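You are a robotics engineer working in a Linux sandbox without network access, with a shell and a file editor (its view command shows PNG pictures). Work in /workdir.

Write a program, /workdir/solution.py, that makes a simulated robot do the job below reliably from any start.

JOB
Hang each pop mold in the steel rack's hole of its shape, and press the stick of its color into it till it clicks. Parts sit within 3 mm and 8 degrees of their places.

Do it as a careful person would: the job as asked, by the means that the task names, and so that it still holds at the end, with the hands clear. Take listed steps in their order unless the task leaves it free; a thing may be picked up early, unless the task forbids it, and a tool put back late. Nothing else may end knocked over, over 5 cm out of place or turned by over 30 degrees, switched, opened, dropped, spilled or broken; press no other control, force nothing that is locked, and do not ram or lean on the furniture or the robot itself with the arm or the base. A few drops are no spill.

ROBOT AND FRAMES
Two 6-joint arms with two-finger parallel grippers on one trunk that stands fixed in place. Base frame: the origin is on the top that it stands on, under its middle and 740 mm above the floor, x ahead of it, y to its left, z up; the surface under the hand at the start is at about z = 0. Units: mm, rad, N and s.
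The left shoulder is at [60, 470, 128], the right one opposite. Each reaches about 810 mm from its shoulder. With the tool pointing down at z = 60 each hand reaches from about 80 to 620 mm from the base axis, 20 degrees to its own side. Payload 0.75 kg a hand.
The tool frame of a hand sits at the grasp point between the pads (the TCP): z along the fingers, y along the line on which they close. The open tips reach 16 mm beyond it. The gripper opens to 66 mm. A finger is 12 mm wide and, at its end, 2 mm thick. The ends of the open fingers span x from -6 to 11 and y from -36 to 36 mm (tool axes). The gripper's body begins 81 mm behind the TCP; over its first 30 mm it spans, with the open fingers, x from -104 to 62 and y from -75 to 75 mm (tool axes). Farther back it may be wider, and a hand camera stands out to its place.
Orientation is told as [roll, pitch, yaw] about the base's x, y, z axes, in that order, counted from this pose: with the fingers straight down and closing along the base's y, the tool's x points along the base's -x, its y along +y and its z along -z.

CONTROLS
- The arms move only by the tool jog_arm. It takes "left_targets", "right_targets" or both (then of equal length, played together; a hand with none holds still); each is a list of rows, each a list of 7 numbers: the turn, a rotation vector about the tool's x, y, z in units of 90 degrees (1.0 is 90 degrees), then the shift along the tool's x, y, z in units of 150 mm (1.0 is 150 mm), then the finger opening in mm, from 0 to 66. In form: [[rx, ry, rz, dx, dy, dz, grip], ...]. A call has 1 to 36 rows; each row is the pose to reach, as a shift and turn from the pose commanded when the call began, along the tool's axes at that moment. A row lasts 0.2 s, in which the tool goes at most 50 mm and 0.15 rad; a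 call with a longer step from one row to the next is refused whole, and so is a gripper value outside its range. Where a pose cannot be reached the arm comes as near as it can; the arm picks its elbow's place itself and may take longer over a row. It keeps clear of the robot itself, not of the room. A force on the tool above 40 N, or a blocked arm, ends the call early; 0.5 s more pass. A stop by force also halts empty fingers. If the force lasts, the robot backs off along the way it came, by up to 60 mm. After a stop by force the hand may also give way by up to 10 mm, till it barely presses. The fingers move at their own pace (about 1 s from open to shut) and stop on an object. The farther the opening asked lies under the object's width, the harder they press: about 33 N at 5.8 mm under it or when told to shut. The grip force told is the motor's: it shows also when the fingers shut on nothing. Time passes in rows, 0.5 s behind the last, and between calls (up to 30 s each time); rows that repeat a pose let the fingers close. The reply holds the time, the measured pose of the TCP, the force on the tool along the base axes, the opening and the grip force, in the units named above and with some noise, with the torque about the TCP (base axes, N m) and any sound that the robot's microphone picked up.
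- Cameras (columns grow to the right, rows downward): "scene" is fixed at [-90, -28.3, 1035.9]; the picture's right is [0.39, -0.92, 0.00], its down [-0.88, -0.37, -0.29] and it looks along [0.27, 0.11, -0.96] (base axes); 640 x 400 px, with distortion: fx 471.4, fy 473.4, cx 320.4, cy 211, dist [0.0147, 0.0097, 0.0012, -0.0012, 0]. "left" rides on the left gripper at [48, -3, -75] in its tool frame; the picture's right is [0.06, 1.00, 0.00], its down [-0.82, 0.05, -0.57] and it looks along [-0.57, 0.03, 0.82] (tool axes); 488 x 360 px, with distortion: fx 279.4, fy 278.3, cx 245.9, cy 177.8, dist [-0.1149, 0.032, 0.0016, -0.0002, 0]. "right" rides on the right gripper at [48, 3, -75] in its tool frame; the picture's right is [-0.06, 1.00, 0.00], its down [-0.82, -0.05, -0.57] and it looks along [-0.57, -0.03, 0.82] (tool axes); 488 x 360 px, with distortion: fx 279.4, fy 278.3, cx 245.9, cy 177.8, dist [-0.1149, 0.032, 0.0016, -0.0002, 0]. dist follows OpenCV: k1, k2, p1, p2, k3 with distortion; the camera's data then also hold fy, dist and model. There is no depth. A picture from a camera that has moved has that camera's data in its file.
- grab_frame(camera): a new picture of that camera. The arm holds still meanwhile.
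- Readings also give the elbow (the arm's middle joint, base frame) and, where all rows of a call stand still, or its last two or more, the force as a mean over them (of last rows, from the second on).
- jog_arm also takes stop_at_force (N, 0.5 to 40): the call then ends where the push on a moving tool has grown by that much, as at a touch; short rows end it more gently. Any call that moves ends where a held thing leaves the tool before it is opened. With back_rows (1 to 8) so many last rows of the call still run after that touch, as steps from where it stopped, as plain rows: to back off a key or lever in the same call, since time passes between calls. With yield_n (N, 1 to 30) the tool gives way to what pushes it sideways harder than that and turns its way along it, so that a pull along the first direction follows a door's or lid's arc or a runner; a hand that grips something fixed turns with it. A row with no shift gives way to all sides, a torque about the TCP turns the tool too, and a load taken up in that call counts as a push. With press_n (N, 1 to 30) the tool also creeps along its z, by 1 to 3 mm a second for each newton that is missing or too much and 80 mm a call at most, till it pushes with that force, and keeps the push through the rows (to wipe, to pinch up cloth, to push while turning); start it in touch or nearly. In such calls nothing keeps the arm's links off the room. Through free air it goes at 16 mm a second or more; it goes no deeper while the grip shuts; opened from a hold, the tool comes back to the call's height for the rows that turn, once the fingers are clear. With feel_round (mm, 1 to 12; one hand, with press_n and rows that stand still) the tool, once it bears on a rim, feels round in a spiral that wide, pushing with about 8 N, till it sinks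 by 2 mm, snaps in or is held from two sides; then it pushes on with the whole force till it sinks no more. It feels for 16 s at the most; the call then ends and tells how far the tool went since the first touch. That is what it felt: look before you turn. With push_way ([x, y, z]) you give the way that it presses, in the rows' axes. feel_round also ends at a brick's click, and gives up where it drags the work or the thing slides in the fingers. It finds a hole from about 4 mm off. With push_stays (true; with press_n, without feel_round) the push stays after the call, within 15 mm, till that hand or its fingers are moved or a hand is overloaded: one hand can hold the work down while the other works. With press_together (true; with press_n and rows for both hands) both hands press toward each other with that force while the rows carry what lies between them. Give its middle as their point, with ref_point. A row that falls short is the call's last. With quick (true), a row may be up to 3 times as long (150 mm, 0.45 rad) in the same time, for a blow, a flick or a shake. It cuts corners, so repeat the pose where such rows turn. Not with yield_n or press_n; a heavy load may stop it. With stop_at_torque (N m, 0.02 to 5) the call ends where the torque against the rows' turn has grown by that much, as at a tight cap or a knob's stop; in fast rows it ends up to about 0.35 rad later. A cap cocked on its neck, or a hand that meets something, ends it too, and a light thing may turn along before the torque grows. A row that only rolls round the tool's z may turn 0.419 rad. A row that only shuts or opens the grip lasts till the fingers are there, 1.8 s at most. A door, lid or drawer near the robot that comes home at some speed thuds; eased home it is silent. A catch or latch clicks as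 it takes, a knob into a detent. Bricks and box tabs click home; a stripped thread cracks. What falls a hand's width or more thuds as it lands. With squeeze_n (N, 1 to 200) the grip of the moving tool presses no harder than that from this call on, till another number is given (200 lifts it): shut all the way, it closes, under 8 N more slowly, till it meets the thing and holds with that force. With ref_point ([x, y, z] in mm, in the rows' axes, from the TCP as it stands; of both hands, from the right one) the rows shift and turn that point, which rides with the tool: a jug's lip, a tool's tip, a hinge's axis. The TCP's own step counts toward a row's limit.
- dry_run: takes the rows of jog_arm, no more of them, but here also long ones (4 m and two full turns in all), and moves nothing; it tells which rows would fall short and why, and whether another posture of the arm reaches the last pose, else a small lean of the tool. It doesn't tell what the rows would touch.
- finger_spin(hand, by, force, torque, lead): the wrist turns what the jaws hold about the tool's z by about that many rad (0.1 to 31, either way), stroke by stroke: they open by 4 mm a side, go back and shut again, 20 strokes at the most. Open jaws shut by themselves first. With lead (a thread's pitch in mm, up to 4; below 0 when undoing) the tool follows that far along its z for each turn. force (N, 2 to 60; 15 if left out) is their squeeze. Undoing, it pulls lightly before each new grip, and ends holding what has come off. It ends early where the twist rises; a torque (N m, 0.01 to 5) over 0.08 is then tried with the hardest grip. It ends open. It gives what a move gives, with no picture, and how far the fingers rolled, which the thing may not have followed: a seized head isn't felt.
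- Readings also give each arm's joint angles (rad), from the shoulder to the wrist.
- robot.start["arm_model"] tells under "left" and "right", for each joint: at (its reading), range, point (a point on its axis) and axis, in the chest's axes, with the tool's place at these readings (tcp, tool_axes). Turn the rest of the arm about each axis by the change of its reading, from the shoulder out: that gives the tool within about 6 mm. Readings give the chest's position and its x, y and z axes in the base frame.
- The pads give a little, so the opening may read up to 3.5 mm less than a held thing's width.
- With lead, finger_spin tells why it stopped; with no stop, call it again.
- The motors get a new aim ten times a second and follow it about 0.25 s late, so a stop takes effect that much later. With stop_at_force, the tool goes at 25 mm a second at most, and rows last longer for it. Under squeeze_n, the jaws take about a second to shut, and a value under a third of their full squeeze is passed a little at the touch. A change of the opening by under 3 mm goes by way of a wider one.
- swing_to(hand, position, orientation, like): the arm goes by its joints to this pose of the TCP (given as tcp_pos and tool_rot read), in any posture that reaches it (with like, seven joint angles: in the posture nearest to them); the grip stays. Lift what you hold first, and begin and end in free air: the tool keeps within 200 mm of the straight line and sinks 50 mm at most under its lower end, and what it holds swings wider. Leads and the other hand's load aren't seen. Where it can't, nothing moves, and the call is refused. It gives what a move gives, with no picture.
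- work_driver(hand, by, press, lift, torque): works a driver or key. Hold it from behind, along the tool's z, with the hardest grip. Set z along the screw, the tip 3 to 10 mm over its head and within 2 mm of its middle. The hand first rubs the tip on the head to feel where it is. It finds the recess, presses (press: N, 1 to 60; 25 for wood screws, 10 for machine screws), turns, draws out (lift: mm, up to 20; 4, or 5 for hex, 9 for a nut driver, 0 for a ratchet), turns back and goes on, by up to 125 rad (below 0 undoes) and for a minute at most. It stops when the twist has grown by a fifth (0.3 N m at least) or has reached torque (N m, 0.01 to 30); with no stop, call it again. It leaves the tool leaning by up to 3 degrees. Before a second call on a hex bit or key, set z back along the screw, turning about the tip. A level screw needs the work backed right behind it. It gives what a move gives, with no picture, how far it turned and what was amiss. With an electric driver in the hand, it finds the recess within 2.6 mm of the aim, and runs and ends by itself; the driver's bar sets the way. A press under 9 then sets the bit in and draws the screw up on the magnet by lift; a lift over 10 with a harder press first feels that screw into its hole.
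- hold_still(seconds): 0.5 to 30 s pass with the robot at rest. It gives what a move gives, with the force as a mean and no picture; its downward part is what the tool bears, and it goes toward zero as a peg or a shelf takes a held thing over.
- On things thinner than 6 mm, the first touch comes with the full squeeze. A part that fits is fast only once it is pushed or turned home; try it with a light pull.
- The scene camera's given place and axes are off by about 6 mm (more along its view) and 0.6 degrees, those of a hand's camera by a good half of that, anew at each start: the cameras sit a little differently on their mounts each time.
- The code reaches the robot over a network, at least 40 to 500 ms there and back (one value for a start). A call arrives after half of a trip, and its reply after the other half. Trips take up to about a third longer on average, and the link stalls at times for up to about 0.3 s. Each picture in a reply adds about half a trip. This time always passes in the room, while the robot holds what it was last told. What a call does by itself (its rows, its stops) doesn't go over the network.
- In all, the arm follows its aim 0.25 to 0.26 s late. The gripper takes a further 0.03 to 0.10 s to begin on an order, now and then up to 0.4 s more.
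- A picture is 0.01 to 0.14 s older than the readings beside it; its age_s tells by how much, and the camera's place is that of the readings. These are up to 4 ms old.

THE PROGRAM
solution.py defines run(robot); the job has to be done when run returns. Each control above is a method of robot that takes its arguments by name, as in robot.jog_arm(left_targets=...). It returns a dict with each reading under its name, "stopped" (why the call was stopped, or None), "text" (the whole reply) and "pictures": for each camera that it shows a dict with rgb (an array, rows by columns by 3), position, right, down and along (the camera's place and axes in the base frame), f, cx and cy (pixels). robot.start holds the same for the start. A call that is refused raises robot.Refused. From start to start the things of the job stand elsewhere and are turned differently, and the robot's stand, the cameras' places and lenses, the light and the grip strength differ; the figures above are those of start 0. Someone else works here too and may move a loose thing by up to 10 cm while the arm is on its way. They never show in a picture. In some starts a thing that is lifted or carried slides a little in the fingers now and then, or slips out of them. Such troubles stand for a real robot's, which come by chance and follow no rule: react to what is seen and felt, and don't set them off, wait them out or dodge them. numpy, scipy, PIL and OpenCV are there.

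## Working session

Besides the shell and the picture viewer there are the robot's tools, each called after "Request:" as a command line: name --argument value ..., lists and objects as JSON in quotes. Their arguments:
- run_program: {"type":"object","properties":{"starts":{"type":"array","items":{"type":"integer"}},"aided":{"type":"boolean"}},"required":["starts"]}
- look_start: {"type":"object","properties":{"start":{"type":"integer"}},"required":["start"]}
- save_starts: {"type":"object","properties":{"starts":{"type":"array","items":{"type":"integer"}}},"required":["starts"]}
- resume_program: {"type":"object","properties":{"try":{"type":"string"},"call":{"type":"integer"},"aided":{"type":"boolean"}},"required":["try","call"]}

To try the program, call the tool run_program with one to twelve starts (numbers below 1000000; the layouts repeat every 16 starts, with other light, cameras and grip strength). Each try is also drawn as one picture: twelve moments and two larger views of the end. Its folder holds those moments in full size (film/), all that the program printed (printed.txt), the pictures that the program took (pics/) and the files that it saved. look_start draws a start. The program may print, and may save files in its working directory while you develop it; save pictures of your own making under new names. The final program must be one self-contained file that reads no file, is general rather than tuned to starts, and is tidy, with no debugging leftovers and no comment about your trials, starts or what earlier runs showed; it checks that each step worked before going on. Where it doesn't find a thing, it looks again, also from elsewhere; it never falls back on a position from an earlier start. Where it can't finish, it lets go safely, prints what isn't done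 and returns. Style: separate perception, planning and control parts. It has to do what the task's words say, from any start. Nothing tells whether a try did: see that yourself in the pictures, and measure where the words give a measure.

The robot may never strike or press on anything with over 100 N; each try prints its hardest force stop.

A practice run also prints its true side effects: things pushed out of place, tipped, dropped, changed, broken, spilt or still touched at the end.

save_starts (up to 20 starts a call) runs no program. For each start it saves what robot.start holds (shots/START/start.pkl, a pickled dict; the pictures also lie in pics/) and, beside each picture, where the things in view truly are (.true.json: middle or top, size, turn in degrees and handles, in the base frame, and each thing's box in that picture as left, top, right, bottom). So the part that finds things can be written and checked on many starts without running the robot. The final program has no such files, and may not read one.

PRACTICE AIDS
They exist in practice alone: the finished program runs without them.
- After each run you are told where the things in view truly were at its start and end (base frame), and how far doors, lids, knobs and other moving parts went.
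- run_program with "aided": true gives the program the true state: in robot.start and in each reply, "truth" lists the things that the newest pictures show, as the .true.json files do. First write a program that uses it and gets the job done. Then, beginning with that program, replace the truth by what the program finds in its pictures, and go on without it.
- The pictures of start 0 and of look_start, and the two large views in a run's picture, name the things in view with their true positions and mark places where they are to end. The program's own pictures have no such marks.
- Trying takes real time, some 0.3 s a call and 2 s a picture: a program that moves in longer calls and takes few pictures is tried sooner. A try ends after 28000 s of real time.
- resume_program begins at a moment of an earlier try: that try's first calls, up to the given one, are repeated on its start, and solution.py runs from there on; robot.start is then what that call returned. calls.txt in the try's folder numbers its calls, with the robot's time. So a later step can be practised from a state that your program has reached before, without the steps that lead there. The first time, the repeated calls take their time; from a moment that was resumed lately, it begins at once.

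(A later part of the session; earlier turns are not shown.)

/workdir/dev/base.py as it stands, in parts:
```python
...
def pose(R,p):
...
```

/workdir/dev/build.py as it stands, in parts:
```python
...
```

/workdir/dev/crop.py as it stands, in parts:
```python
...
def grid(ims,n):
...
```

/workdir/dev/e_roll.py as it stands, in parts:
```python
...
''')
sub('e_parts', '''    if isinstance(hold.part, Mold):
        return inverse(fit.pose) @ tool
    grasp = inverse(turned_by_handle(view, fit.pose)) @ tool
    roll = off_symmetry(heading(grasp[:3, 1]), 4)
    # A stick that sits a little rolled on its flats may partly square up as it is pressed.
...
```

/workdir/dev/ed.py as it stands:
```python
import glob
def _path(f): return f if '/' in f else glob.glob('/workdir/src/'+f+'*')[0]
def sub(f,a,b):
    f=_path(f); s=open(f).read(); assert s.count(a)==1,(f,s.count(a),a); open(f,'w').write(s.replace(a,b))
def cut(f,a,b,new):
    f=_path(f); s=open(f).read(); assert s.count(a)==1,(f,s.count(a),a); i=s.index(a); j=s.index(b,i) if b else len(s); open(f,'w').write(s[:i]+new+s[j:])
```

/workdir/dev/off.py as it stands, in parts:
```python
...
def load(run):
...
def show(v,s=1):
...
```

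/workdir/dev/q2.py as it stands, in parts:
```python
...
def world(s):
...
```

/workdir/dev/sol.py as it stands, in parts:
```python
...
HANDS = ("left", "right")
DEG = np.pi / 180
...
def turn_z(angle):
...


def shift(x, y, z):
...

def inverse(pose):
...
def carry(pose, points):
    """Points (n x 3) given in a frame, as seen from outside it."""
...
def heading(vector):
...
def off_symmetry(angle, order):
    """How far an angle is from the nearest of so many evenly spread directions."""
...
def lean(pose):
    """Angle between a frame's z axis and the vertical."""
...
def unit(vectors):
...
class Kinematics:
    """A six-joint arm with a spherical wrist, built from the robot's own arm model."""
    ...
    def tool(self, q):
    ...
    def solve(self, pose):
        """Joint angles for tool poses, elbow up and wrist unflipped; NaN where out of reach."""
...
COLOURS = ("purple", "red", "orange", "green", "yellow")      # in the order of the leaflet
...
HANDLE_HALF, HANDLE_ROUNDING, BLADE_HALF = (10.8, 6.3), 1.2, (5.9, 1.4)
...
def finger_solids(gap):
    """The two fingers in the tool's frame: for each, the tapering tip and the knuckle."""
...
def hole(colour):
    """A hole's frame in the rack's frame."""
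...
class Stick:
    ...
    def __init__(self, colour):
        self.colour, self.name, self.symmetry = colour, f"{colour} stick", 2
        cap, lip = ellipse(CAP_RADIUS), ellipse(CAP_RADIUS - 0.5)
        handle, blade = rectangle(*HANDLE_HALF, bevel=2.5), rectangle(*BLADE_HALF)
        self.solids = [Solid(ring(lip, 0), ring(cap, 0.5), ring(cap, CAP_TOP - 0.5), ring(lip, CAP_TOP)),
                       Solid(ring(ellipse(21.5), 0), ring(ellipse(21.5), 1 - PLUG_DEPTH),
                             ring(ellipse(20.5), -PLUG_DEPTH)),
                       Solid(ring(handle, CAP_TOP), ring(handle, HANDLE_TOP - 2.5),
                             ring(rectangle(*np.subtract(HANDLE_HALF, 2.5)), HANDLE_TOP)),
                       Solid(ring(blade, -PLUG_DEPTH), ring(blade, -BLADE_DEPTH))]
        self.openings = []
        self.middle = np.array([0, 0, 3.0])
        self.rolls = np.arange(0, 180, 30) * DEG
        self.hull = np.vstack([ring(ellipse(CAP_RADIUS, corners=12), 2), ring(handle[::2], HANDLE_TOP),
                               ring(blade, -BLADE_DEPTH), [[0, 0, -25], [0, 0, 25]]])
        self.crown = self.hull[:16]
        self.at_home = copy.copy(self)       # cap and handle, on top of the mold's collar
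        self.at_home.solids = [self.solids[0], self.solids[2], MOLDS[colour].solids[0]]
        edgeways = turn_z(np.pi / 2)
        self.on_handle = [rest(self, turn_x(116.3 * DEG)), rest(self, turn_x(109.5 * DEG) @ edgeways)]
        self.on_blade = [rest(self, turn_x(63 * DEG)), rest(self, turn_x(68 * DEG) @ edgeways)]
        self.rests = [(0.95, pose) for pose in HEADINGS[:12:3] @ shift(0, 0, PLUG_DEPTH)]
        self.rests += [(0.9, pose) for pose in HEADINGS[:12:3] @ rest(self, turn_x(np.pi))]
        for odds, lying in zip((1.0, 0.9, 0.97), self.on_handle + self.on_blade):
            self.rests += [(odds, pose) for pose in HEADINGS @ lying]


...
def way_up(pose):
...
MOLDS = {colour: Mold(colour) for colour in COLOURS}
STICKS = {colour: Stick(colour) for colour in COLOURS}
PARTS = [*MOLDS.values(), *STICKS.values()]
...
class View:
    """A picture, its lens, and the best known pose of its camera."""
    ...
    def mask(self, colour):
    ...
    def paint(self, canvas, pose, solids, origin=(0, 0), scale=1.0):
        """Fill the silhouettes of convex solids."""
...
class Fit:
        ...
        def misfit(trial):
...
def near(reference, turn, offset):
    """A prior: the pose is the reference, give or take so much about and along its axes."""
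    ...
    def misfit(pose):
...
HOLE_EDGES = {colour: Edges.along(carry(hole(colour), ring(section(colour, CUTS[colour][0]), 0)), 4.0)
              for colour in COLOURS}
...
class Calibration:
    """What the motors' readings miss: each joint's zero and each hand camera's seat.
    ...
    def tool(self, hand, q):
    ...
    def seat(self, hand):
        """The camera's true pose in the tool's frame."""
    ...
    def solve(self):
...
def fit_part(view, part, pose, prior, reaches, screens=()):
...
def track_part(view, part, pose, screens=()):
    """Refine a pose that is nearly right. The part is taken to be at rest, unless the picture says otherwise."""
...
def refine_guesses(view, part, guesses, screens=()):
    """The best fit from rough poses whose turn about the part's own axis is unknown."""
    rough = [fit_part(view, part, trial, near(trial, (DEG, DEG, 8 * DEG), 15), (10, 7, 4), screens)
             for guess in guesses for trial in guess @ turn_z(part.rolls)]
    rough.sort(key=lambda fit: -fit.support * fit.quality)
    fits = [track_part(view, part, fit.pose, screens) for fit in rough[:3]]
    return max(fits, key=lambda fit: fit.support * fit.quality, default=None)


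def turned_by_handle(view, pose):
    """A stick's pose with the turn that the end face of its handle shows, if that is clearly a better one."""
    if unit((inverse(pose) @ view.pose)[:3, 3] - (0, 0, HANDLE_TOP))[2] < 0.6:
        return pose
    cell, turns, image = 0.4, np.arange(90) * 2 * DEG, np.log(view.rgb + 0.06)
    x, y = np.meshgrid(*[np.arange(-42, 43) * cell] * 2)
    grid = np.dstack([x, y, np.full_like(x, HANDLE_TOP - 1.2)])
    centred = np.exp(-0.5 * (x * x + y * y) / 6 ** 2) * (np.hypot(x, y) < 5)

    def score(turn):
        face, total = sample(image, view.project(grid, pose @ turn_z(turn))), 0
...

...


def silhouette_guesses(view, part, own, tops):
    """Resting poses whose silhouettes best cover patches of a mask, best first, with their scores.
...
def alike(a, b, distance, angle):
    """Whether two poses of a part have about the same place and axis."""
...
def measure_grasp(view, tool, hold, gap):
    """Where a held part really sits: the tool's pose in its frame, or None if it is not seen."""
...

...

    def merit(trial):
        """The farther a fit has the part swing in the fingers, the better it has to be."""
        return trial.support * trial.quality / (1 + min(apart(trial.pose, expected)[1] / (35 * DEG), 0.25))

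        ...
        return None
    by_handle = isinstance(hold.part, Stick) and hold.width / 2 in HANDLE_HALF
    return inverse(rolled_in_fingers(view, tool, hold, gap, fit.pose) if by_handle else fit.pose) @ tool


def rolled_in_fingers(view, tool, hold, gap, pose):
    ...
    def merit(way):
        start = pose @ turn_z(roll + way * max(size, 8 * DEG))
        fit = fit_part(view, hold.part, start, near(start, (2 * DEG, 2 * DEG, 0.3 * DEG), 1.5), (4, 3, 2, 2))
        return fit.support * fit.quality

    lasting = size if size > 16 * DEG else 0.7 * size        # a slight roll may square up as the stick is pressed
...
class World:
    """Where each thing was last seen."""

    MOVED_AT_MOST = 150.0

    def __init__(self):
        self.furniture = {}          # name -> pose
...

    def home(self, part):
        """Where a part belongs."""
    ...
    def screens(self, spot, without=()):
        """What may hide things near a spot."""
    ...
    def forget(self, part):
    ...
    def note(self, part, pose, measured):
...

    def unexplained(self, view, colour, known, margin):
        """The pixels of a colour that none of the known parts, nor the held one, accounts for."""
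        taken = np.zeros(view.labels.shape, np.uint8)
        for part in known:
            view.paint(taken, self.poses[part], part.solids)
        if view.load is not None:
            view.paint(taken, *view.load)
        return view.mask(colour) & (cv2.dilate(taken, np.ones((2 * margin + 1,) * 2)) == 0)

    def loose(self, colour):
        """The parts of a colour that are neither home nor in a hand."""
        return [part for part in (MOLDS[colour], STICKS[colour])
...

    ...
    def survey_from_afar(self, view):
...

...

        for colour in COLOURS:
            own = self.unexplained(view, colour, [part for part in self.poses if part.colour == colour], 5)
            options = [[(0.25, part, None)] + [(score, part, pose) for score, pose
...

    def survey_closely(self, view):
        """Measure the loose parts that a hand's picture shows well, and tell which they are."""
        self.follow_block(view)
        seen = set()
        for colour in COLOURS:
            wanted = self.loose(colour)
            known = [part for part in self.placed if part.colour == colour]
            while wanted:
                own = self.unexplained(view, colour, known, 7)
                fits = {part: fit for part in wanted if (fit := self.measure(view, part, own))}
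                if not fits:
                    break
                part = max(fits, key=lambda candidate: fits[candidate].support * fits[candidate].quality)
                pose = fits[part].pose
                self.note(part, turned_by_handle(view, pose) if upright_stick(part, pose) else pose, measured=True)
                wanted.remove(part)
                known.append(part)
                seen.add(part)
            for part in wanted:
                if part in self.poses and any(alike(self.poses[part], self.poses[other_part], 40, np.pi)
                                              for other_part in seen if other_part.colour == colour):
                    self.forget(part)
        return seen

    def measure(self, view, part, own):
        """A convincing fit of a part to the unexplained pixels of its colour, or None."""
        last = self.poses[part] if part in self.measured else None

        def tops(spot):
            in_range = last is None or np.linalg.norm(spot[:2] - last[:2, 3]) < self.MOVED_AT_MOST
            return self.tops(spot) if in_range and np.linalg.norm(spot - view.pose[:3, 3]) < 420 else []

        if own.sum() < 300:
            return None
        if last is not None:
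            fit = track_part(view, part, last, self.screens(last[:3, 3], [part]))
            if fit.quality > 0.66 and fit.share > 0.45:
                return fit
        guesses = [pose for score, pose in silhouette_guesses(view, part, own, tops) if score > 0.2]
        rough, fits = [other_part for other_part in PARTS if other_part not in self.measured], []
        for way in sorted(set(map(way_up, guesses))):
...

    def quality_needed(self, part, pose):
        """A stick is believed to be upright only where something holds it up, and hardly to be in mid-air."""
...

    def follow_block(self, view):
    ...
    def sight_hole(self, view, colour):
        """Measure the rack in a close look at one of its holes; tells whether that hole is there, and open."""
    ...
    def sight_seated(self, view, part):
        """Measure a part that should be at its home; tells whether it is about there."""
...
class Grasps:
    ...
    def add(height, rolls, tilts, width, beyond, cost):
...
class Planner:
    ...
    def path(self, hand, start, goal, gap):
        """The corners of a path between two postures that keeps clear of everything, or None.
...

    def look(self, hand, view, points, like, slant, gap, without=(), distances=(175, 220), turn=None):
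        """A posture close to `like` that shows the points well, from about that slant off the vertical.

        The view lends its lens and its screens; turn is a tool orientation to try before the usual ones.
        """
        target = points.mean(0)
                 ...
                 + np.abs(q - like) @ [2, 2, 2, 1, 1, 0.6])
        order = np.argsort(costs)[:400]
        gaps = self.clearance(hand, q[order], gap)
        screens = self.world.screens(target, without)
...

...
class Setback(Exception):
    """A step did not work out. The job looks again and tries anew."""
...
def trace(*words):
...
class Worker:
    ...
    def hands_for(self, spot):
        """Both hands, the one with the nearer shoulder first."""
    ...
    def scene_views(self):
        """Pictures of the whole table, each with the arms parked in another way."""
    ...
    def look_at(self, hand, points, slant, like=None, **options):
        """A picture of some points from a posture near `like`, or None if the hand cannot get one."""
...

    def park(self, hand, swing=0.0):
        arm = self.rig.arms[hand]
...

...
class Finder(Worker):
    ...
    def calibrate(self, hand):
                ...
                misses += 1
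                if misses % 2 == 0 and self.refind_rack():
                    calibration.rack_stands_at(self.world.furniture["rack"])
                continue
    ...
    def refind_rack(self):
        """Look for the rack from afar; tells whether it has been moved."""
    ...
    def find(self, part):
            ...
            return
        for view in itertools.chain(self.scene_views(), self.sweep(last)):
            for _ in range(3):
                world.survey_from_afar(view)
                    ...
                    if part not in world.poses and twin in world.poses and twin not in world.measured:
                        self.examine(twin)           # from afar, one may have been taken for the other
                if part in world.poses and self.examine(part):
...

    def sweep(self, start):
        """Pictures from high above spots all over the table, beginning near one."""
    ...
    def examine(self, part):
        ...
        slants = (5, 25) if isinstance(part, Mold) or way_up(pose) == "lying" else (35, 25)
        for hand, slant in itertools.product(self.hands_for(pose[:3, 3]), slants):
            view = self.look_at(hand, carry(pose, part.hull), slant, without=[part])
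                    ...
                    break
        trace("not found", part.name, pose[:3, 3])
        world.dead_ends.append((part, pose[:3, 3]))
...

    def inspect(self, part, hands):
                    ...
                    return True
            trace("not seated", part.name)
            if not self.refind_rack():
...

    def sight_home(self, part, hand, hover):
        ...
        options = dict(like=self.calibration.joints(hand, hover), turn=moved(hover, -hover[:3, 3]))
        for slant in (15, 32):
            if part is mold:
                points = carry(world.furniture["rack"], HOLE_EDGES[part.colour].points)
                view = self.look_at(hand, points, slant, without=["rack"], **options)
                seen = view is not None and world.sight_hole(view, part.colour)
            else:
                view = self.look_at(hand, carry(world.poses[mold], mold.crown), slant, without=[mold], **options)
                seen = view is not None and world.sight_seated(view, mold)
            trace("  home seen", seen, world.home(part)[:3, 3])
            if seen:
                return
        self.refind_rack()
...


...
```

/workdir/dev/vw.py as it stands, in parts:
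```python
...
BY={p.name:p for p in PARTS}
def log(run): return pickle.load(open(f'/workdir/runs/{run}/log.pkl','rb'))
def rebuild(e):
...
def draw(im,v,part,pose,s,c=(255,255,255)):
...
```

View /workdir/view/a.png

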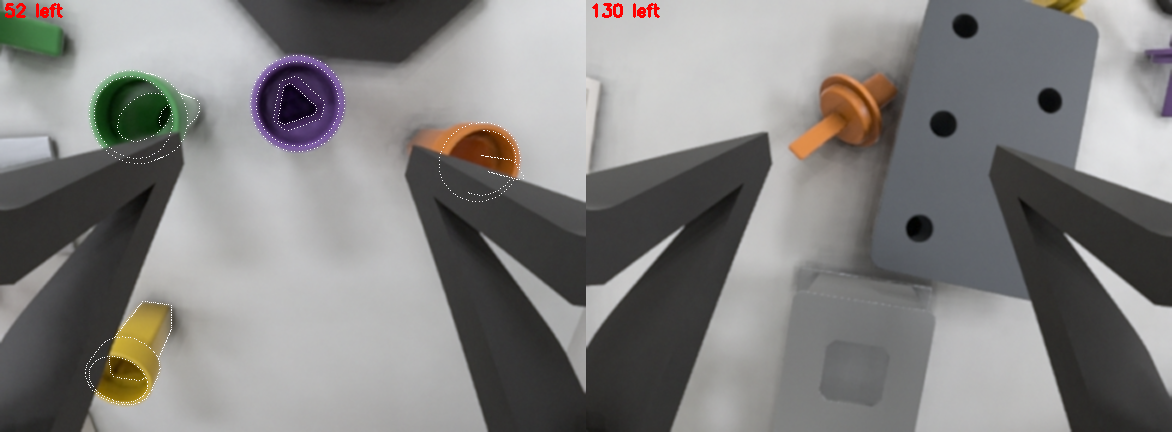

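```bash
cd /workdir/dev; sed -n 140,260p ../src/c_perception.py; cat > a3.py <<'E'
from vw import *
import sol
d=log('025_start3000'); e={e['n']:e for e in d['views']}[52]
_r=sol.refine_guesses
def spy(view,part,guesses,screens=()):
    f=_r(view,part,guesses,screens)
    print('    ',part.name,way_up(guesses[0]),len(guesses),guesses[0][:3,3].round(),'->',f.pose[:3,3].round(),round(lean(f.pose)/DEG),round(f.support),round(f.quality,2),round(f.share,2))
    return f
sol.refine_guesses=spy
v,w=rebuild(e); print({p.name:x[:3,3].round() for p,x in w.poses.items() if 'mold' in p.name}); seen=w.survey_closely(v)
print({p.name:(w.poses[p][:3,3].round(),round(lean(w.poses[p])/DEG)) for p in seen})
E
python3 a3.py
```

```text
    information: np.ndarray = field(default_factory=lambda: np.zeros((6, 6)))
    share: float = 1.0           # what share of its edges nothing hides

    @property
    def quality(self):
        return self.support / max(self.count, 1)


def nearest_edges(view, edges, pose, reach, mask):
    """For each edge point: the edge that the picture has near it, its normal and a weight."""
    pixels, normals = edges.in_picture(view, pose)
    steps = np.arange(-reach - 2, reach + 2.01, 0.5)
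    line = pixels[:, None] + steps[:, None] * normals[:, None]
    beside = 1.1 * np.stack([-normals[:, 1], normals[:, 0]], -1)[:, None]
    profile = sum(sample(view.rgb, line + k * beside) for k in (-1, 0, 1)) / 3
    slope = np.linalg.norm(profile[:, 2:] - profile[:, :-2], axis=2) / np.sqrt(3)
    level = profile.mean(2)[:, 1:-1] + 0.06
    steps = steps[4:-4]
    before, here, after = slope[:, 2:-4], slope[:, 3:-3], slope[:, 4:-2]
    contrast = here / level[:, 3:-3]
    strength = contrast / (contrast + 0.02) * (contrast > 0.006) * ((here >= before) & (here > after))
    if mask is not None:
        own = sample(mask, line)
        shaded = np.maximum(own, sample(view.dark, line))
        leaves = np.clip(1.5 * (own[:, :-8] - own[:, 8:]), 0, 1) * contrast / (contrast + 0.06)
        strength = strength * np.where(edges.outline[:, None], leaves, np.minimum(shaded[:, :-8], shaded[:, 8:]))
    best = (strength * np.exp(-0.5 * (steps / reach) ** 2)).argmax(1)
    chosen = np.arange(len(best)), best
    bend = np.minimum(before[chosen] - 2 * here[chosen] + after[chosen], -1e-9)
    offset = steps[best] + np.clip(0.25 * (before[chosen] - after[chosen]) / bend, -0.5, 0.5)
    return pixels + offset[:, None] * normals, normals, strength[chosen]


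def fit_edges(view, model, pose, prior, reaches, mask=None, bleed=0.0):
    """Move a pose till the model's edges lie on the picture's.

    model(pose) gives the edges in sight; prior(pose) gives misfits in standard deviations;
    bleed is by how many pixels a bright background eats into an outline.
    """
    nudges = [to_pose(step) for step in np.diag([1e-4] * 3 + [1e-2] * 3)]
    sizes = np.array([1e-4] * 3 + [1e-2] * 3)
    fit = Fit(pose)
    for reach in reaches:
        edges = model(pose)
        if len(edges) < 8:
            return Fit(pose)
        found, normals, weights = nearest_edges(view, edges, pose, reach, mask)
        found = found + bleed * normals * edges.outline[:, None]

        def misfit(trial):
            return np.r_[((view.project(edges.points, trial) - found) * normals).sum(1), prior(trial)]

        count = len(edges)
        for tolerance in (0.5 * reach, 0.3 * reach, 0.25 * reach):
            error = misfit(pose)
            slopes = (np.array([misfit(pose @ nudge) for nudge in nudges]) - error).T / sizes
            trust = np.ones(len(error))
            trust[:count] = weights / (1 + (error[:count] / tolerance) ** 2) / (0.45 * reach) ** 2
            normal = slopes.T @ (slopes * trust[:, None]) + np.diag([1.0] * 3 + [1e-4] * 3)
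            pose = pose @ to_pose(-np.linalg.solve(normal, slopes.T @ (trust * error)))
        support = (np.minimum(1.5 * weights, 1) * np.exp(-0.5 * (misfit(pose)[:count] / 0.8) ** 2)).sum()
        fit = Fit(pose, support, count, slopes[:count].T @ (slopes[:count] * trust[:count, None]))
    return fit


def near(reference, turn, offset):
    """A prior: the pose is the reference, give or take so much about and along its axes."""
    back, spread = inverse(reference), np.r_[np.broadcast_to(turn, 3), np.broadcast_to(offset, 3)]
    return lambda pose: to_step(back @ pose) / spread


def scattered(pose):
    """A pose, and six more a little to its sides."""
    return [pose] + [moved(pose, offset) for offset in ring(ellipse(7, corners=6), 0)]


def level_at(z, give, slant=0.0, tilt=DEG):
    """A prior: the origin is at that height and z leans by that much, anywhere and any way round."""
    def misfit(pose):
        leaning = [lean(pose) - slant] if slant > 0.2 else pose[:2, 2]
        return np.r_[(pose[2, 3] - z) / give, np.array(leaning) / tilt]
    return misfit


def search_level(view, edges, z, middle, span, headings, scales=(1.0,), keep=6):
    """Best poses of a flat, level model at height z within span of a middle, by its edges alone."""
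    cell = max(1.5, np.linalg.norm(np.r_[middle, z] - view.pose[:3, 3]) / view.focal[0])
    half = int(np.linalg.norm(edges.points, axis=1).max() * max(scales) / cell) + 3
    xs, ys = (m + cell * np.arange(-int(s / cell) - half, int(s / cell) + half + 1) for m, s in zip(middle, span))
    grid = np.stack(np.broadcast_arrays(xs[None], ys[:, None], float(z)), -1)
    seen = view.unscreened(grid.reshape(-1, 3), np.eye(4)).reshape(grid.shape[:2])
    flat = sample(view.grey, view.project(grid))
    gx, gy = cv2.Sobel(flat, -1, 1, 0) / 8, cv2.Sobel(flat, -1, 0, 1) / 8
    doubled = np.dstack([gx * gx - gy * gy, 2 * gx * gy]) * (seen / (gx * gx + gy * gy + 0.01 ** 2))[..., None]
    doubled = cv2.GaussianBlur(doubled.astype(np.float32), (0, 0), 1.0)
    rows, columns = doubled.shape[0] - 2 * half, doubled.shape[1] - 2 * half
    found = []
    for angle, scale in itertools.product(headings, scales):
        cells = np.round(carry(turn_z(angle), edges.points)[:, :2] * scale / cell).astype(int) + half
        across = 2 * (np.arctan2(edges.tangents[:, 1], edges.tangents[:, 0]) + angle) + np.pi
        score = np.zeros((rows, columns), np.float32)
        for (i, j), way in zip(cells, np.c_[np.cos(across), np.sin(across)].astype(np.float32)):
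            window = doubled[j:j + rows, i:i + columns]
            score += window[..., 0] * way[0] + window[..., 1] * way[1]
        for _ in range(2):
            j, i = np.unravel_index(score.argmax(), score.shape)
            spot = np.array([xs[i + half], ys[j + half], z])
            spot = view.pose[:3, 3] + (spot - view.pose[:3, 3]) / scale
            found.append((score[j, i], shift(*spot) @ turn_z(angle)))
            score[max(j - 8, 0):j + 9, max(i - 8, 0):i + 9] = -np.inf
    best = []
    for _, pose in sorted(found, key=lambda entry: -entry[0]):
        if len(best) < keep and all(gap > 15 or angle > 8 * DEG for gap, angle in (apart(pose, b) for b in best)):
            best.append(pose)
    return best


# =====================================================================================
# Perception: the rack, the things round it, and the fingers
# =====================================================================================

{'purple mold': array([193., 438.,  82.]), 'red mold': array([368., 146.,  82.]), 'orange mold': array([221., 546.,  82.]), 'green mold': array([203., 348.,  82.]), 'yellow mold': array([390., 320.,  82.])}
     purple mold lying 2 [221. 431.  27.] -> [218. 452.  28.] 81 28 0.2 0.75
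     purple mold upright 1 [195. 436.  82.] -> [195. 437.  83.] 0 198 0.82 1.0
     purple mold upside down 1 [197. 442.   0.] -> [200. 440.  37.] 174 72 0.53 1.0
     purple stick lying 3 [183. 445.  24.] -> [180. 437.  38.] 71 38 0.32 0.79
     purple stick upside down 1 [193. 438.  46.] -> [195. 437.  79.] 176 120 0.62 1.0
     orange mold lying 2 [206. 567.  27.] -> [216. 571.  27.] 80 28 0.48 0.38
     orange mold upright 1 [223. 544.  82.] -> [222. 545.  83.] 0 80 0.78 0.42
     orange mold upside down 1 [223. 556.   0.] -> [229. 555.   1.] 171 13 0.26 0.51
     orange stick lying 4 [222. 575.  26.] -> [224. 574.  31.] 118 32 0.51 0.46
     orange stick upside down 1 [223. 559.  46.] -> [223. 564.  50.] 170 38 0.6 0.49
     green mold lying 2 [188. 334.  27.] -> [191. 335.  28.] 77 37 0.32 0.65
     green mold upright 1 [209. 350.  82.] -> [205. 348.  83.] 0 101 0.66 0.65
     green mold upside down 1 [205. 336.   0.] -> [204. 332.   4.] 176 25 0.47 0.58
     green stick lying 4 [204. 320.  24.] -> [205. 340.  56.] 119 44 0.47 0.67
     green stick upside down 1 [206. 334.  46.] -> [206. 341.  66.] 176 65 0.6 0.7
     green stick lying 3 [146. 223.  26.] -> [146. 223.  27.] 112 21 0.65 0.3
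     yellow mold lying 2 [451. 291.  27.] -> [392. 306.  27.] 84 26 0.33 0.57
     yellow mold upright 1 [391. 315.  82.] -> [391. 316.  80.] 0 62 0.79 0.54
     yellow mold upside down 1 [400. 311.  -0.] -> [396. 320.   4.] 180 16 0.34 0.55
     yellow stick lying 3 [411. 302.  26.] -> [424. 301.  31.] 120 25 0.37 0.76
     yellow stick upside down 1 [391. 312.  46.] -> [381. 313.  45.] 180 19 0.36 0.54
{'purple mold': (array([195., 437.,  83.]), 0), 'green mold': (array([205., 348.,  83.]), 0), 'orange stick': (array([223., 564.,  50.]), 170), 'yellow mold': (array([391., 316.,  80.]), 0)}
```

```bash
cd /workdir/dev; cat > a4.py <<'E'
from vw import *
import sol,json
d=log('025_start3000'); st=d['start']
arms={h:Kinematics(st['arm_model'][h],np.array(st['chest position'])) for h in HANDS}
cal=Calibration(arms,d['seats']); cal.errors=d['errors']
def pic(run,name):
    p=json.load(open(f'/workdir/runs/{run}/pics/{name}.json')); p['rgb']=cv2.imread(f'/workdir/runs/{run}/pics/{name}.png')[...,::-1].copy(); return p
_r=sol.refine_guesses
def spy(view,part,guesses,screens=()):
    f=_r(view,part,guesses,screens)
    if part.colour=='purple': print('    ',part.name,way_up(guesses[0]),len(guesses),guesses[0][:3,3].round(),round(lean(guesses[0])/DEG),'->',f.pose[:3,3].round(),round(lean(f.pose)/DEG),round(f.support),round(f.quality,2),round(f.share,2)); FITS.append((part,f))
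    return f
sol.refine_guesses=spy; ims=[]
e0=[e for e in d['views'] if e['n']==50][0]
for name in ('324_left','326_left'):
    FITS=[]
    v=View(pic('024_start3000',name)); h='left'
    read=v.told@inverse(d['seats'][h]); tool=cal.tool(h,arms[h].solve(read)); v.pose=tool@cal.seat(h); v.screens=[(tool,s,2.0) for s in finger_solids(66)]
    w=World(); w.furniture=dict(e0['furniture']); w.furniture['rack']=shift(230,103,72)@turn_z(-90*DEG)
    for m in MOLDS.values(): w.note(m,w.home(m),True); w.placed.add(m)
    print(name,w.furniture['leaflet'][:3,3],[p.name for p in w.survey_closely(v)])
    im=show(v,1.5)
    for p,f in FITS[:1]: draw(im,v,p,f.pose,1.5)
    ims.append(im)
cv2.imwrite('/workdir/view/a.png',grid(ims,2))
E
python3 a4.py
```

```text
     purple stick lying 2 [371. 314.  27.] 110 -> [372. 311.  27.] 112 77 0.45 1.0
324_left [517.18   6.7    0.  ] []
     purple stick lying 2 [371. 314.  27.] 110 -> [372. 311.  27.] 112 74 0.42 0.99
326_left [517.18   6.7    0.  ] []
```

View /workdir/view/a.png

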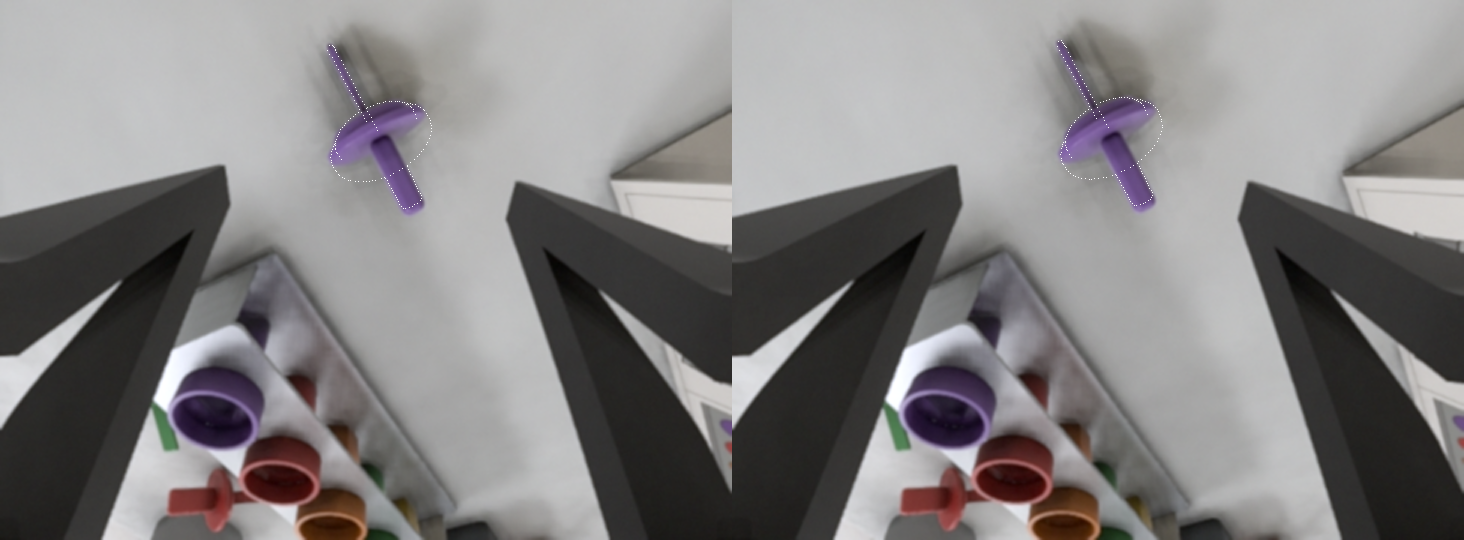

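```bash
cd /workdir/dev; cat > a5.py <<'E'
from vw import *
run=sys.argv[1]; d=log(run); L=d['log']; V={e['n']:e for e in d['views']}
def truth(n): return {t['name']:t for t in L[n-1][2].get('truth',[])}
T=truth(70); print(T.get('purple pop mold')); print(T.get('steel mold rack'))
rk=d['truth']['steel mold rack']; R=shift(*rk['middle'][:2],72)@turn_z(rk['turn_deg']*DEG) if 'turn_deg' in rk else None
print(rk)
E
python3 a5.py 025_start3007; awk '$1>=260' ../runs/025_start3007/say.txt | grep -E "purple mold|SETBACK|seated" | cut -c1-150 | head -30; sed -n 60,94p ../src/d_calibration.py
```

```text
{'name': 'purple pop mold', 'centre': [225.0, 110.0, 136.0], 'size': [50.0, 50.0, 82.0], 'yaw': -150.0, 'tilt': 1, 'foot_top_z': [94.0, 178.0]}
{'name': 'steel mold rack', 'centre': [227.0, -17.0, 36.0], 'size': [340.0, 100.0, 72.0], 'yaw': -90.0, 'tilt': 0, 'foot_top_z': [0.0, 72.0]}
{'name': 'steel mold rack', 'centre': [227.0, -17.0, 36.0], 'size': [340.0, 100.0, 72.0], 'yaw': -90.0, 'tilt': 0, 'foot_top_z': [0.0, 72.0]}
274 seated red mold left [0.9 0.7 0.  4.5]
308 seated orange mold left [0.4 1.2 0.  0.1]
346 seated green mold left [1.  0.9 0.  0.6]
387 seated yellow mold left [1.5 1.8 0.  0.1]
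389 found purple mold left [470.6 273.1  82.7] 0
391 pick purple mold left slant 0 tilt 0 50.0 to [223.4 114.1  90.1] 0 True
405 put purple mold [223.4 114.1  90.1] True
422 seated purple mold left [0.7 0.3 0.  0.6]
530 seated purple stick left [ 2.   0.5  0.  12.6]
614 seated red stick left [2.6 5.3 0.1 2.2]
680 seated orange stick right [1.6 0.5 0.1 6.5]
778 seated green stick right [1.1 1.4 0.1 1.7]
857 seated yellow stick right [1.2 1.3 0.1 1.3]
860 seated purple stick left [2.1 3.4 6.  4.7]
862 seated red stick left [2.6 4.8 0.  4.1]
865 seated orange stick right [1.6 0.2 0.  3. ]
867 seated green stick right [2.5 4.4 0.  2.1]
869 seated yellow stick right [2.1 2.6 0.  0.5]
    def add_fingers(self, hand, camera, fit):
        whitener = self._whitener(fit.information, self.FINGER_JITTER)
        self.finger_sightings.append((hand, inverse(fit.pose) @ camera, whitener))

    def add_rack(self, hand, q, camera, fit):
        whitener = self._whitener(fit.information / 4, self.RACK_JITTER)
        self.rack_sightings.append((hand, q, len(self.racks) - 1, inverse(fit.pose) @ camera, whitener))

    def solve(self):
        size = len(self.SPREAD)
        racks_before = np.array(self.racks).ravel()
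        rack_spread = np.tile([25, 25, 5 * DEG], len(self.racks))

        def soften(error):
            return error / (1 + error @ error / 25) ** 0.4

        def misfits(x):
            errors = dict(zip(HANDS, (x[:size], x[size:2 * size])))
            seats = {hand: self.seats[hand] @ to_pose(errors[hand][6:12]) for hand in HANDS}
            racks = [shift(a, b, RACK_TOP) @ turn_z(c) for a, b, c in x[2 * size:].reshape(-1, 3)]
            out = [errors[hand] / self.SPREAD for hand in HANDS] + [(x[2 * size:] - racks_before) / rack_spread]
            for hand, camera, whitener in self.finger_sightings:
                out.append(soften(whitener @ to_step(camera @ inverse(seats[hand]))))
            for hand, q, stand, camera, whitener in self.rack_sightings:
                expected = self.links(hand, q, errors[hand])[2] @ seats[hand]
                out.append(soften(whitener @ to_step(camera @ inverse(expected) @ racks[stand])))
            return np.concatenate(out)

        start = np.concatenate([self.errors[hand] for hand in HANDS] + [racks_before])
        scale = np.r_[self.SPREAD, self.SPREAD, rack_spread]
        result = least_squares(lambda step: misfits(start + step * scale), np.zeros(len(start)), method="lm",
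                               xtol=1e-4, ftol=1e-4, max_nfev=12 * len(start))
        x = start + result.x * scale
        self.errors = dict(zip(HANDS, (x[:size], x[size:2 * size])))
        self.racks = list(x[2 * size:].reshape(-1, 3))
```

```bash
cd /workdir/dev; cat > a6.py <<'E'
from vw import *
import re
# at each hover before a mold goes home: estimated against true offset of the mold from its hole
for run in sys.argv[1:]:
    d=log(run); L=d['log']; V=d['views']; say=open(f'/workdir/runs/{run}/say.txt').read().split('\n'); print(run)
    for i,l in enumerate(say):
        if 'home seen True' in l and ' hold ' in say[i+1]:
            n=int(say[i+1].split()[0]); e=next(e for e in V if e['n']==n); nx=next(e for e in V if e['n']>n)
            part=BY[e['hold'][1]]
            if not isinstance(part,Mold): continue
            T={t['name']:t for t in L[n-1][2].get('truth',[])}; t=T.get(part.colour+' pop mold'); rk=T.get('steel mold rack')
            if not t or not rk: continue
            Rt=shift(*rk['centre'][:2],72)@turn_z(rk['yaw']*DEG); ht=(Rt@hole(part.colour))[:3,3]
            v,w=rebuild(e); v.load=None; g=measure_grasp(v,e['tool'],w.hold,e['gap']); est=e['tool']@inverse(g)
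            he=(w.furniture['rack']@hole(part.colour))[:3,3]
            oe=carry(est,np.array([[0,0,-41.]]))[0]-he; ot=np.array(t['centre'])-ht
            ye=heading(est[:3,0])-heading(w.furniture['rack'][:3,0]); yt=(t['yaw']-rk['yaw'])*DEG
            ref=any('met something' in x for x in say[i+2:i+9] if x and int(x.split()[0])<n+16)
            print(n,part.colour,e['hand'],'err(true-est)',(ot-oe).round(1),'yaw',round(off_symmetry(yt-ye,part.symmetry)/DEG,1),'tilt est',round(lean(est)/DEG,1),'true',t['tilt'],'REFUSED' if ref else '')
E
python3 a6.py 025_start3007 025_start3008 025_start3000; grep -c "met something" ../runs/02[12]*/say.txt | tr '\n' ' ' | sed 's/..\/runs\///g; s/\/say.txt//g'
```

```text
025_start3007
70 purple left err(true-est) [-1.5  0.   0.2] yaw 59.6 tilt est 0.6 true 1 REFUSED
82 purple left err(true-est) [0.2 0.7 0.2] yaw 60.0 tilt est 0.4 true 1 REFUSED
122 purple left err(true-est) [-1.  -0.5 -0.8] yaw -56.4 tilt est 0.8 true 0 REFUSED
133 purple left err(true-est) [-0.6  0.5  0.2] yaw -57.8 tilt est 0.6 true 2 REFUSED
169 purple left err(true-est) [-0.8  0.1 -0.6] yaw -58.4 tilt est 0.4 true 1 REFUSED
183 purple left err(true-est) [-0.2 -0.1 -0.4] yaw -58.3 tilt est 1.0 true 1 REFUSED
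223 purple left err(true-est) [-1.3  0.2  0.4] yaw -49.4 tilt est 0.6 true 2 REFUSED
259 red left err(true-est) [-0.5 -0.3  0.2] yaw 6.0 tilt est 0.1 true 1 
294 orange left err(true-est) [-0.6  0.9  0.8] yaw 0.2 tilt est 2.1 true 2 
335 green left err(true-est) [-0.2  0.5  0.8] yaw 0.0 tilt est 0.5 true 1 
366 yellow left err(true-est) [ 0.7 -0.5 -0.6] yaw 0.1 tilt est 0.7 true 1 
409 purple left err(true-est) [-0.4 -0.1 -0.7] yaw 0.1 tilt est 0.2 true 1 
025_start3008
73 purple left err(true-est) [-0.3  0.4 -1. ] yaw 0.1 tilt est 0.3 true 1 
112 red left err(true-est) [-0.7  0.  -1. ] yaw -3.2 tilt est 0.3 true 1 
155 orange left err(true-est) [-0.9 -0.6 -1.7] yaw -0.2 tilt est 0.4 true 1 
193 green left err(true-est) [-0.9  1.  -1.2] yaw 0.7 tilt est 0.1 true 0 
223 yellow left err(true-est) [ 0.   0.  -0.7] yaw -0.1 tilt est 0.5 true 1 
025_start3000
70 purple left err(true-est) [ 1.3 -0.  -0.6] yaw -0.7 tilt est 0.3 true 1 
105 red left err(true-est) [-0.1  0.4 -1.1] yaw 5.2 tilt est 0.3 true 1 
313 green left err(true-est) [-0.8  0.9  0.6] yaw -0.7 tilt est 1.2 true 1 
357 yellow left err(true-est) [-1.2 -0.1  0.1] yaw -2.0 tilt est 0.2 true 1 
021_start2000:0 021_start2001:0 021_start2002:0 021_start2003:0 021_start2004:0 021_start2005:0 021_start2006:0 021_start2007:0 021_start2008:0 021_start2009:1 021_start2010:0 021_start2011:0 022_start141421:0 022_start161803:1 022_start173205:0 022_start2012:0 022_start2013:0 022_start2014:0 022_start2015:0 022_start223606:0 022_start27183:0 022_start31416:0 022_start57721:0 022_start69314:2 
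```

```bash
cd /workdir/dev; cat > a7.py <<'E'
from vw import *
import glob,os
out=[]
def merits(v,part,pose,screens=()):
    fs=[fit_part(v,part,s,near(s,(0.5*DEG,0.5*DEG,6*DEG),0.6),(4,3,2,2),screens) for s in pose@turn_z(part.rolls)]
    rs=[abs(off_symmetry(heading((inverse(pose)@f.pose)[:3,0]),part.symmetry))/DEG for f in fs]
    m=[f.support*f.quality for f in fs]; same=max([x for x,r in zip(m,rs) if r<12] or [1e-6]); oth=[(x,r) for x,r in zip(m,rs) if r>=12]
    b=max(oth) if oth else (0,0)
    return b[0]/same,b[1],fs[0].quality
for r in sorted(glob.glob('/workdir/runs/02[125]*')):
    run=os.path.basename(r); V={e['n']:e for e in log(run)['views']}; cur=None
    for l in open(r+'/say.txt'):
        a=l.split()
        if len(a)>3 and a[1]=='pick': cur=BY[a[2]+' '+a[3]]
        if not isinstance(cur,Mold) or cur.colour=='red' or not a[0].isdigit() or int(a[0]) not in V: continue
        e=V[int(a[0])]
        if a[1]=='hold' and e['hold'] and 'None' not in l:
            v,w=rebuild(e); v.load=None; g=measure_grasp(v,e['tool'],w.hold,e['gap']); pose=e['tool']@inverse(g); sc=()
        elif a[1]=='last':
            v,w=rebuild(e); pose=w.poses[cur]; sc=w.screens(pose[:3,3],[cur]); pose=track_part(v,cur,pose,sc).pose
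        else: continue
        eye=unit((inverse(pose)@v.pose)[:3,3])[2]
        out.append((run,e['n'],a[1],cur.colour,round(float(eye),2),*np.round(merits(v,cur,pose,sc),2).tolist()))
    del V
pickle.dump(out,open('rolls_m.pkl','wb'))
for c in ('purple','orange','green','yellow'):
    for k in ('last','hold'):
        x=np.array([o[5] for o in out if o[3]==c and o[2]==k and not ('3007' in o[0] and o[1]<240)]); print(c,k,len(x),np.percentile(x,[0,50,90,100]))
for o in out:
    if o[5]>0.97 or ('3007' in o[0] and o[1]<240): print(o)
E
timeout 570 python3 a7.py
```

```text
purple last 28 [0.65 0.77 0.83 0.91]
purple hold 54 [0.6  0.74 0.82 0.89]
orange last 28 [0.   0.86 0.96 1.  ]
orange hold 56 [0.61 0.72 0.86 1.  ]
green last 32 [0.64 0.78 0.85 0.91]
green hold 62 [0.58 0.8  0.9  0.99]
yellow last 31 [0.59 0.79 0.88 0.96]
yellow hold 67 [0.51 0.71 0.81 0.9 ]
('021_start2000', 149, 'last', 'orange', 0.95, 0.99, 20.43, 0.66)
('021_start2010', 198, 'hold', 'green', 0.68, 0.99, 16.66, 0.54)
('022_start2012', 159, 'hold', 'orange', 0.27, 1.0, 27.72, 0.69)
('022_start27183', 115, 'last', 'orange', 0.96, 1.0, 16.04, 0.65)
('025_start3007', 54, 'last', 'purple', 0.95, 1.52, 54.9, 0.69)
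('025_start3007', 65, 'hold', 'purple', 0.86, 1.24, 59.77, 0.63)
('025_start3007', 70, 'hold', 'purple', 0.86, 1.41, 59.88, 0.6)
('025_start3007', 77, 'hold', 'purple', 0.86, 1.32, 59.84, 0.62)
('025_start3007', 82, 'hold', 'purple', 0.86, 1.29, 59.86, 0.62)
('025_start3007', 93, 'hold', 'purple', 0.86, 1.3, 59.23, 0.59)
('025_start3007', 106, 'last', 'purple', 0.97, 1.38, 57.23, 0.74)
('025_start3007', 117, 'hold', 'purple', 0.89, 1.38, 57.45, 0.64)
('025_start3007', 122, 'hold', 'purple', 0.9, 1.5, 56.2, 0.6)
('025_start3007', 128, 'hold', 'purple', 0.9, 1.31, 57.09, 0.64)
('025_start3007', 133, 'hold', 'purple', 0.9, 1.47, 57.37, 0.62)
('025_start3007', 139, 'hold', 'purple', 0.89, 1.32, 57.31, 0.6)
('025_start3007', 152, 'last', 'purple', 0.97, 1.47, 57.76, 0.71)
('025_start3007', 164, 'hold', 'purple', 0.9, 1.29, 57.21, 0.66)
('025_start3007', 169, 'hold', 'purple', 0.9, 1.33, 58.09, 0.66)
('025_start3007', 177, 'hold', 'purple', 0.89, 1.4, 58.38, 0.63)
('025_start3007', 183, 'hold', 'purple', 0.9, 1.35, 58.54, 0.64)
('025_start3007', 194, 'hold', 'purple', 0.9, 1.34, 57.43, 0.66)
('025_start3007', 208, 'last', 'purple', 0.97, 1.42, 54.0, 0.7)
('025_start3007', 218, 'hold', 'purple', 0.9, 1.46, 51.51, 0.58)
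('025_start3007', 223, 'hold', 'purple', 0.9, 1.34, 49.22, 0.62)
('025_start3007', 230, 'hold', 'purple', 0.9, 1.32, 46.24, 0.56)
```

```bash
cd /workdir/dev; cp sol.py sol_old.py; cp rg_sol.pkl rg_sol_old.pkl; cat > ch1.py <<'E'
from ed import *
# all four ways in which a stick lies
sub('b_','for odds, lying in zip((1.0, 0.9, 0.97), self.on_handle','for odds, lying in zip((1.0, 0.9, 0.97, 0.87), self.on_handle')
# a mold's turn
sub('e_','def turned_by_handle(view, pose):','''def turned_by_shape(view, mold, pose, screens=()):
    """A mold's pose with the turn that its inside shows, if that is clearly a better one.

    Most of its edges are round, so it fits fairly well at any turn.
    """
    fits = [fit_part(view, mold, start, near(start, (0.5 * DEG, 0.5 * DEG, 6 * DEG), 0.6), (4, 3, 2, 2), screens)
            for start in pose @ turn_z(mold.rolls)]
    best = max(fits, key=lambda fit: fit.merit)
    return best.pose if best.merit > 1.12 * fits[0].merit else pose


def turned_by_handle(view, pose):''')
sub('c_','''        return self.support / max(self.count, 1)
''','''        return self.support / max(self.count, 1)

    @property
    def merit(self):
        return self.support * self.quality
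''')
sub('e_','rough.sort(key=lambda fit: -fit.support * fit.quality)','rough.sort(key=lambda fit: -fit.merit)')
sub('e_','max(fits, key=lambda fit: fit.support * fit.quality, default=None)','max(fits, key=lambda fit: fit.merit, default=None)')
sub('e_','return trial.support * trial.quality / (1 +','return trial.merit / (1 +')
sub('e_','''        fit = fit_part(view, hold.part, start, near(start, (2 * DEG, 2 * DEG, 0.3 * DEG), 1.5), (4, 3, 2, 2))
        return fit.support * fit.quality
''','''        return fit_part(view, hold.part, start, near(start, (2 * DEG, 2 * DEG, 0.3 * DEG), 1.5), (4, 3, 2, 2)).merit
''')
sub('e_','''    by_handle = isinstance(hold.part, Stick) and hold.width / 2 in HANDLE_HALF
''','''    if isinstance(hold.part, Mold):
        return inverse(turned_by_shape(view, hold.part, fit.pose)) @ tool
    by_handle = hold.width / 2 in HANDLE_HALF
''')
# the best fit takes the pixels, even if it is only a glimpse
cut('f_','    def unexplained(self','    def loose(self','''    def unexplained(self, view, colour, known, margin):
        """The pixels of a colour that none of the known parts (part -> pose), nor the held one, accounts for."""
        taken = np.zeros(view.labels.shape, np.uint8)
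        for part, pose in known.items():
            if part.colour == colour:
                view.paint(taken, pose, part.solids)
        if view.load is not None:
            view.paint(taken, *view.load)
        return view.mask(colour) & (cv2.dilate(taken, np.ones((2 * margin + 1,) * 2)) == 0)

''')
sub('f_','self.unexplained(view, colour, [part for part in self.poses if part.colour == colour], 5)','self.unexplained(view, colour, self.poses, 5)')
cut('f_','    def survey_closely(self','    def quality_needed(','''    def survey_closely(self, view):
        """Measure the loose parts that a hand's picture shows well, and tell which they are.

        The best fit of a colour claims its pixels first, even if too little of that part shows to measure it.
        """
        self.follow_block(view)
        seen, known = set(), {part: self.poses[part] for part in self.placed}
        for colour in COLOURS:
            while True:
                own = self.unexplained(view, colour, known, 7)
                fits = {part: fit for part in self.loose(colour)
                        if part not in known and (fit := self.measure(view, part, own))}
                if not fits:
                    break
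                part = max(fits, key=lambda candidate: fits[candidate].merit)
                known[part] = fits[part].pose
                if fits[part].share > self.SHOWN_AT_LEAST:
                    self.note(part, self.turned_right(view, part, known[part]), measured=True)
                    seen.add(part)
            for part, twin in itertools.permutations(self.loose(colour), 2):
                if twin in seen and part not in seen and part in self.poses:
                    if alike(self.poses[part], self.poses[twin], 40, np.pi):
                        self.forget(part)
        return seen

    def turned_right(self, view, part, pose):
        """A part's pose, with a second thought on its turn about its own axis."""
        if way_up(pose) != "upright":
            return pose
        if isinstance(part, Mold):
            return turned_by_shape(view, part, pose, self.screens(pose[:3, 3], [part, STICKS[part.colour]]))
        return turned_by_handle(view, pose)

    def measure(self, view, part, own):
        """The best credible fit of a part to the unexplained pixels of its colour, or None."""
        last = self.poses[part] if part in self.measured else None

        def tops(spot):
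            in_range = last is None or np.linalg.norm(spot[:2] - last[:2, 3]) < self.MOVED_AT_MOST
            return self.tops(spot) if in_range and np.linalg.norm(spot - view.pose[:3, 3]) < 420 else []

        if own.sum() < 300:
            return None
        fits = [] if last is None else [track_part(view, part, last, self.screens(last[:3, 3], [part]))]
        if fits and fits[0].quality > 0.66 and fits[0].share > self.SHOWN_AT_LEAST:
            return fits[0]
        guesses = [pose for score, pose in silhouette_guesses(view, part, own, tops) if score > 0.2]
        rough = [other_part for other_part in PARTS if other_part not in self.measured]
        for way in sorted(set(map(way_up, guesses))):
            batch = [pose for pose in guesses if way_up(pose) == way][:4]
            fits.append(refine_guesses(view, part, batch, self.screens(batch[0][:3, 3], [part, *rough])))
        return max((fit for fit in fits if fit.quality > self.quality_needed(part, fit.pose)),
                   key=lambda fit: fit.merit, default=None)

''')
sub('f_','''    MOVED_AT_MOST = 150.0
''','''    MOVED_AT_MOST = 150.0
    SHOWN_AT_LEAST = 0.45            # the share of a part's edges that it takes to measure it
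''')
# second looks come from another side
sub('g_','''    def look(self, hand, view, points, like, slant, gap, without=(), distances=(175, 220), turn=None):''','''    def look(self, hand, view, points, like, slant, gap, without=(), distances=(175, 220), turn=None, unlike=()):''')
sub('g_','''        The view lends its lens and its screens; turn is a tool orientation to try before the usual ones.
''','''        The view lends its lens and its screens; turn is a tool orientation to try before the usual ones;
        unlike holds places from which the points have been looked at already.
''')
sub('g_','''        order = np.argsort(costs)[:400]
''','''        for eye in unlike:
            costs += 6 * (unit(sights) @ unit(eye - target) > np.cos(20 * DEG))
        order = np.argsort(costs)[:400]
''')
sub('i_','''    def park(self, hand, swing=0.0):''','''    def looks_at(self, hands, points, slants, **options):
        """Pictures of some points, each from another side than those before."""
        eyes = []
        for hand, slant in itertools.product(hands, slants):
            view = self.look_at(hand, points, slant, unlike=eyes, **options)
            if view is not None:
                eyes.append(view.pose[:3, 3])
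                yield view

    def park(self, hand, swing=0.0):''')
cut('i_','''        for hand, slant in itertools.product(self.hands_for(pose[:3, 3]), slants):''','''        trace("not found"''','''        for view in self.looks_at(self.hands_for(pose[:3, 3]), carry(pose, part.hull), slants, without=[part]):
            if part in world.survey_closely(view):
                trace("found", part.name, world.poses[part][:3, 3], round(lean(world.poses[part]) / DEG))
                return True
            if part not in world.poses or not world.unexplained(view, part.colour, {}, 0).any():
                break
''')
cut('i_','''        for _ in range(2):
            for hand, slant in itertools.product(hands, (15, 30)''','''            trace("not seated"''','''        slants = (15, 30) if isinstance(part, Mold) else (42, 28)
        for _ in range(2):
            for view in self.looks_at(hands, carry(self.world.poses[part], part.crown), slants, without=[part]):
                if self.world.sight_seated(view, part):
                    trace("seated", part.name, self.world.misfit(part) / (1, 1, DEG, DEG))
                    return True
''')
cut('i_','''        for slant in (15, 32):
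            if part is mold:''','''        self.refind_rack()
        raise Setback(f"the place''','''        if part is mold:
            points, without = carry(world.furniture["rack"], HOLE_EDGES[part.colour].points), ["rack"]
        else:
            points, without = carry(world.poses[mold], mold.crown), [mold]
        for view in self.looks_at([hand], points, (15, 32), without=without, **options):
            seen = world.sight_hole(view, part.colour) if part is mold else world.sight_seated(view, mold)
            trace("  home seen", seen, world.home(part)[:3, 3])
            if seen:
                return
''')
# a part that is missed may have been taken for its twin
sub('i_','''            return
        for view in itertools.chain(self.scene_views(), self.sweep(last)):''','''            return
        world.measured -= set(world.loose(part.colour))
        for view in itertools.chain(self.scene_views(), self.sweep(last)):''')
sub('i_','# from afar, one may have been taken for the other','# one may have been taken for the other')
E
python3 ch1.py && python3 build.py && python3 names.py sol.py | grep -v "unused local" | cut -c1-200; python3 a3.py | tail -1; python3 a4.py; grep -n "def sweep" -A 12 ../src/i_job.py
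```

```text
unused globals ['run']
unused methods []
unknown attrs ['Refused', 'T', 'add', 'all', 'any', 'append', 'argmax', 'argmin', 'astype', 'clear', 'discard', 'dry_run', 'equations', 'get', 'grab_frame', 'index', 'items', 'jog_arm', 'max', 'mean',
{'green mold': (array([205., 348.,  83.]), 0), 'yellow mold': (array([391., 316.,  80.]), 0), 'purple mold': (array([195., 437.,  83.]), 0)}
     purple stick lying 3 [372. 313.  25.] 68 -> [371. 313.  24.] 67 113 0.6 1.04
324_left [517.18   6.7    0.  ] ['purple stick']
     purple stick lying 3 [372. 313.  25.] 68 -> [371. 312.  22.] 67 116 0.61 1.03
326_left [517.18   6.7    0.  ] ['purple stick']
253:    def sweep(self, start):
254-        """Pictures from high above spots all over the table, beginning near one."""
255-        spots = np.array(list(itertools.product(range(-20, 520, 160), range(-450, 451, 180), [20.0])))
256-        for spot in sorted(spots, key=lambda spot: np.linalg.norm(spot - start)):
257-            for hand in self.hands_for(spot):
258-                view = self.look_at(hand, ring(ellipse(60, corners=8), 0) + spot, 10, distances=(260, 320))
259-                if view is not None:
260-                    yield view
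261-                    break
262-
263-    def examine(self, part):
264-        """Look closely where a part is thought to be; tells whether it was seen, there or nearby."""
265-        world, pose = self.world, self.world.poses[part]
```

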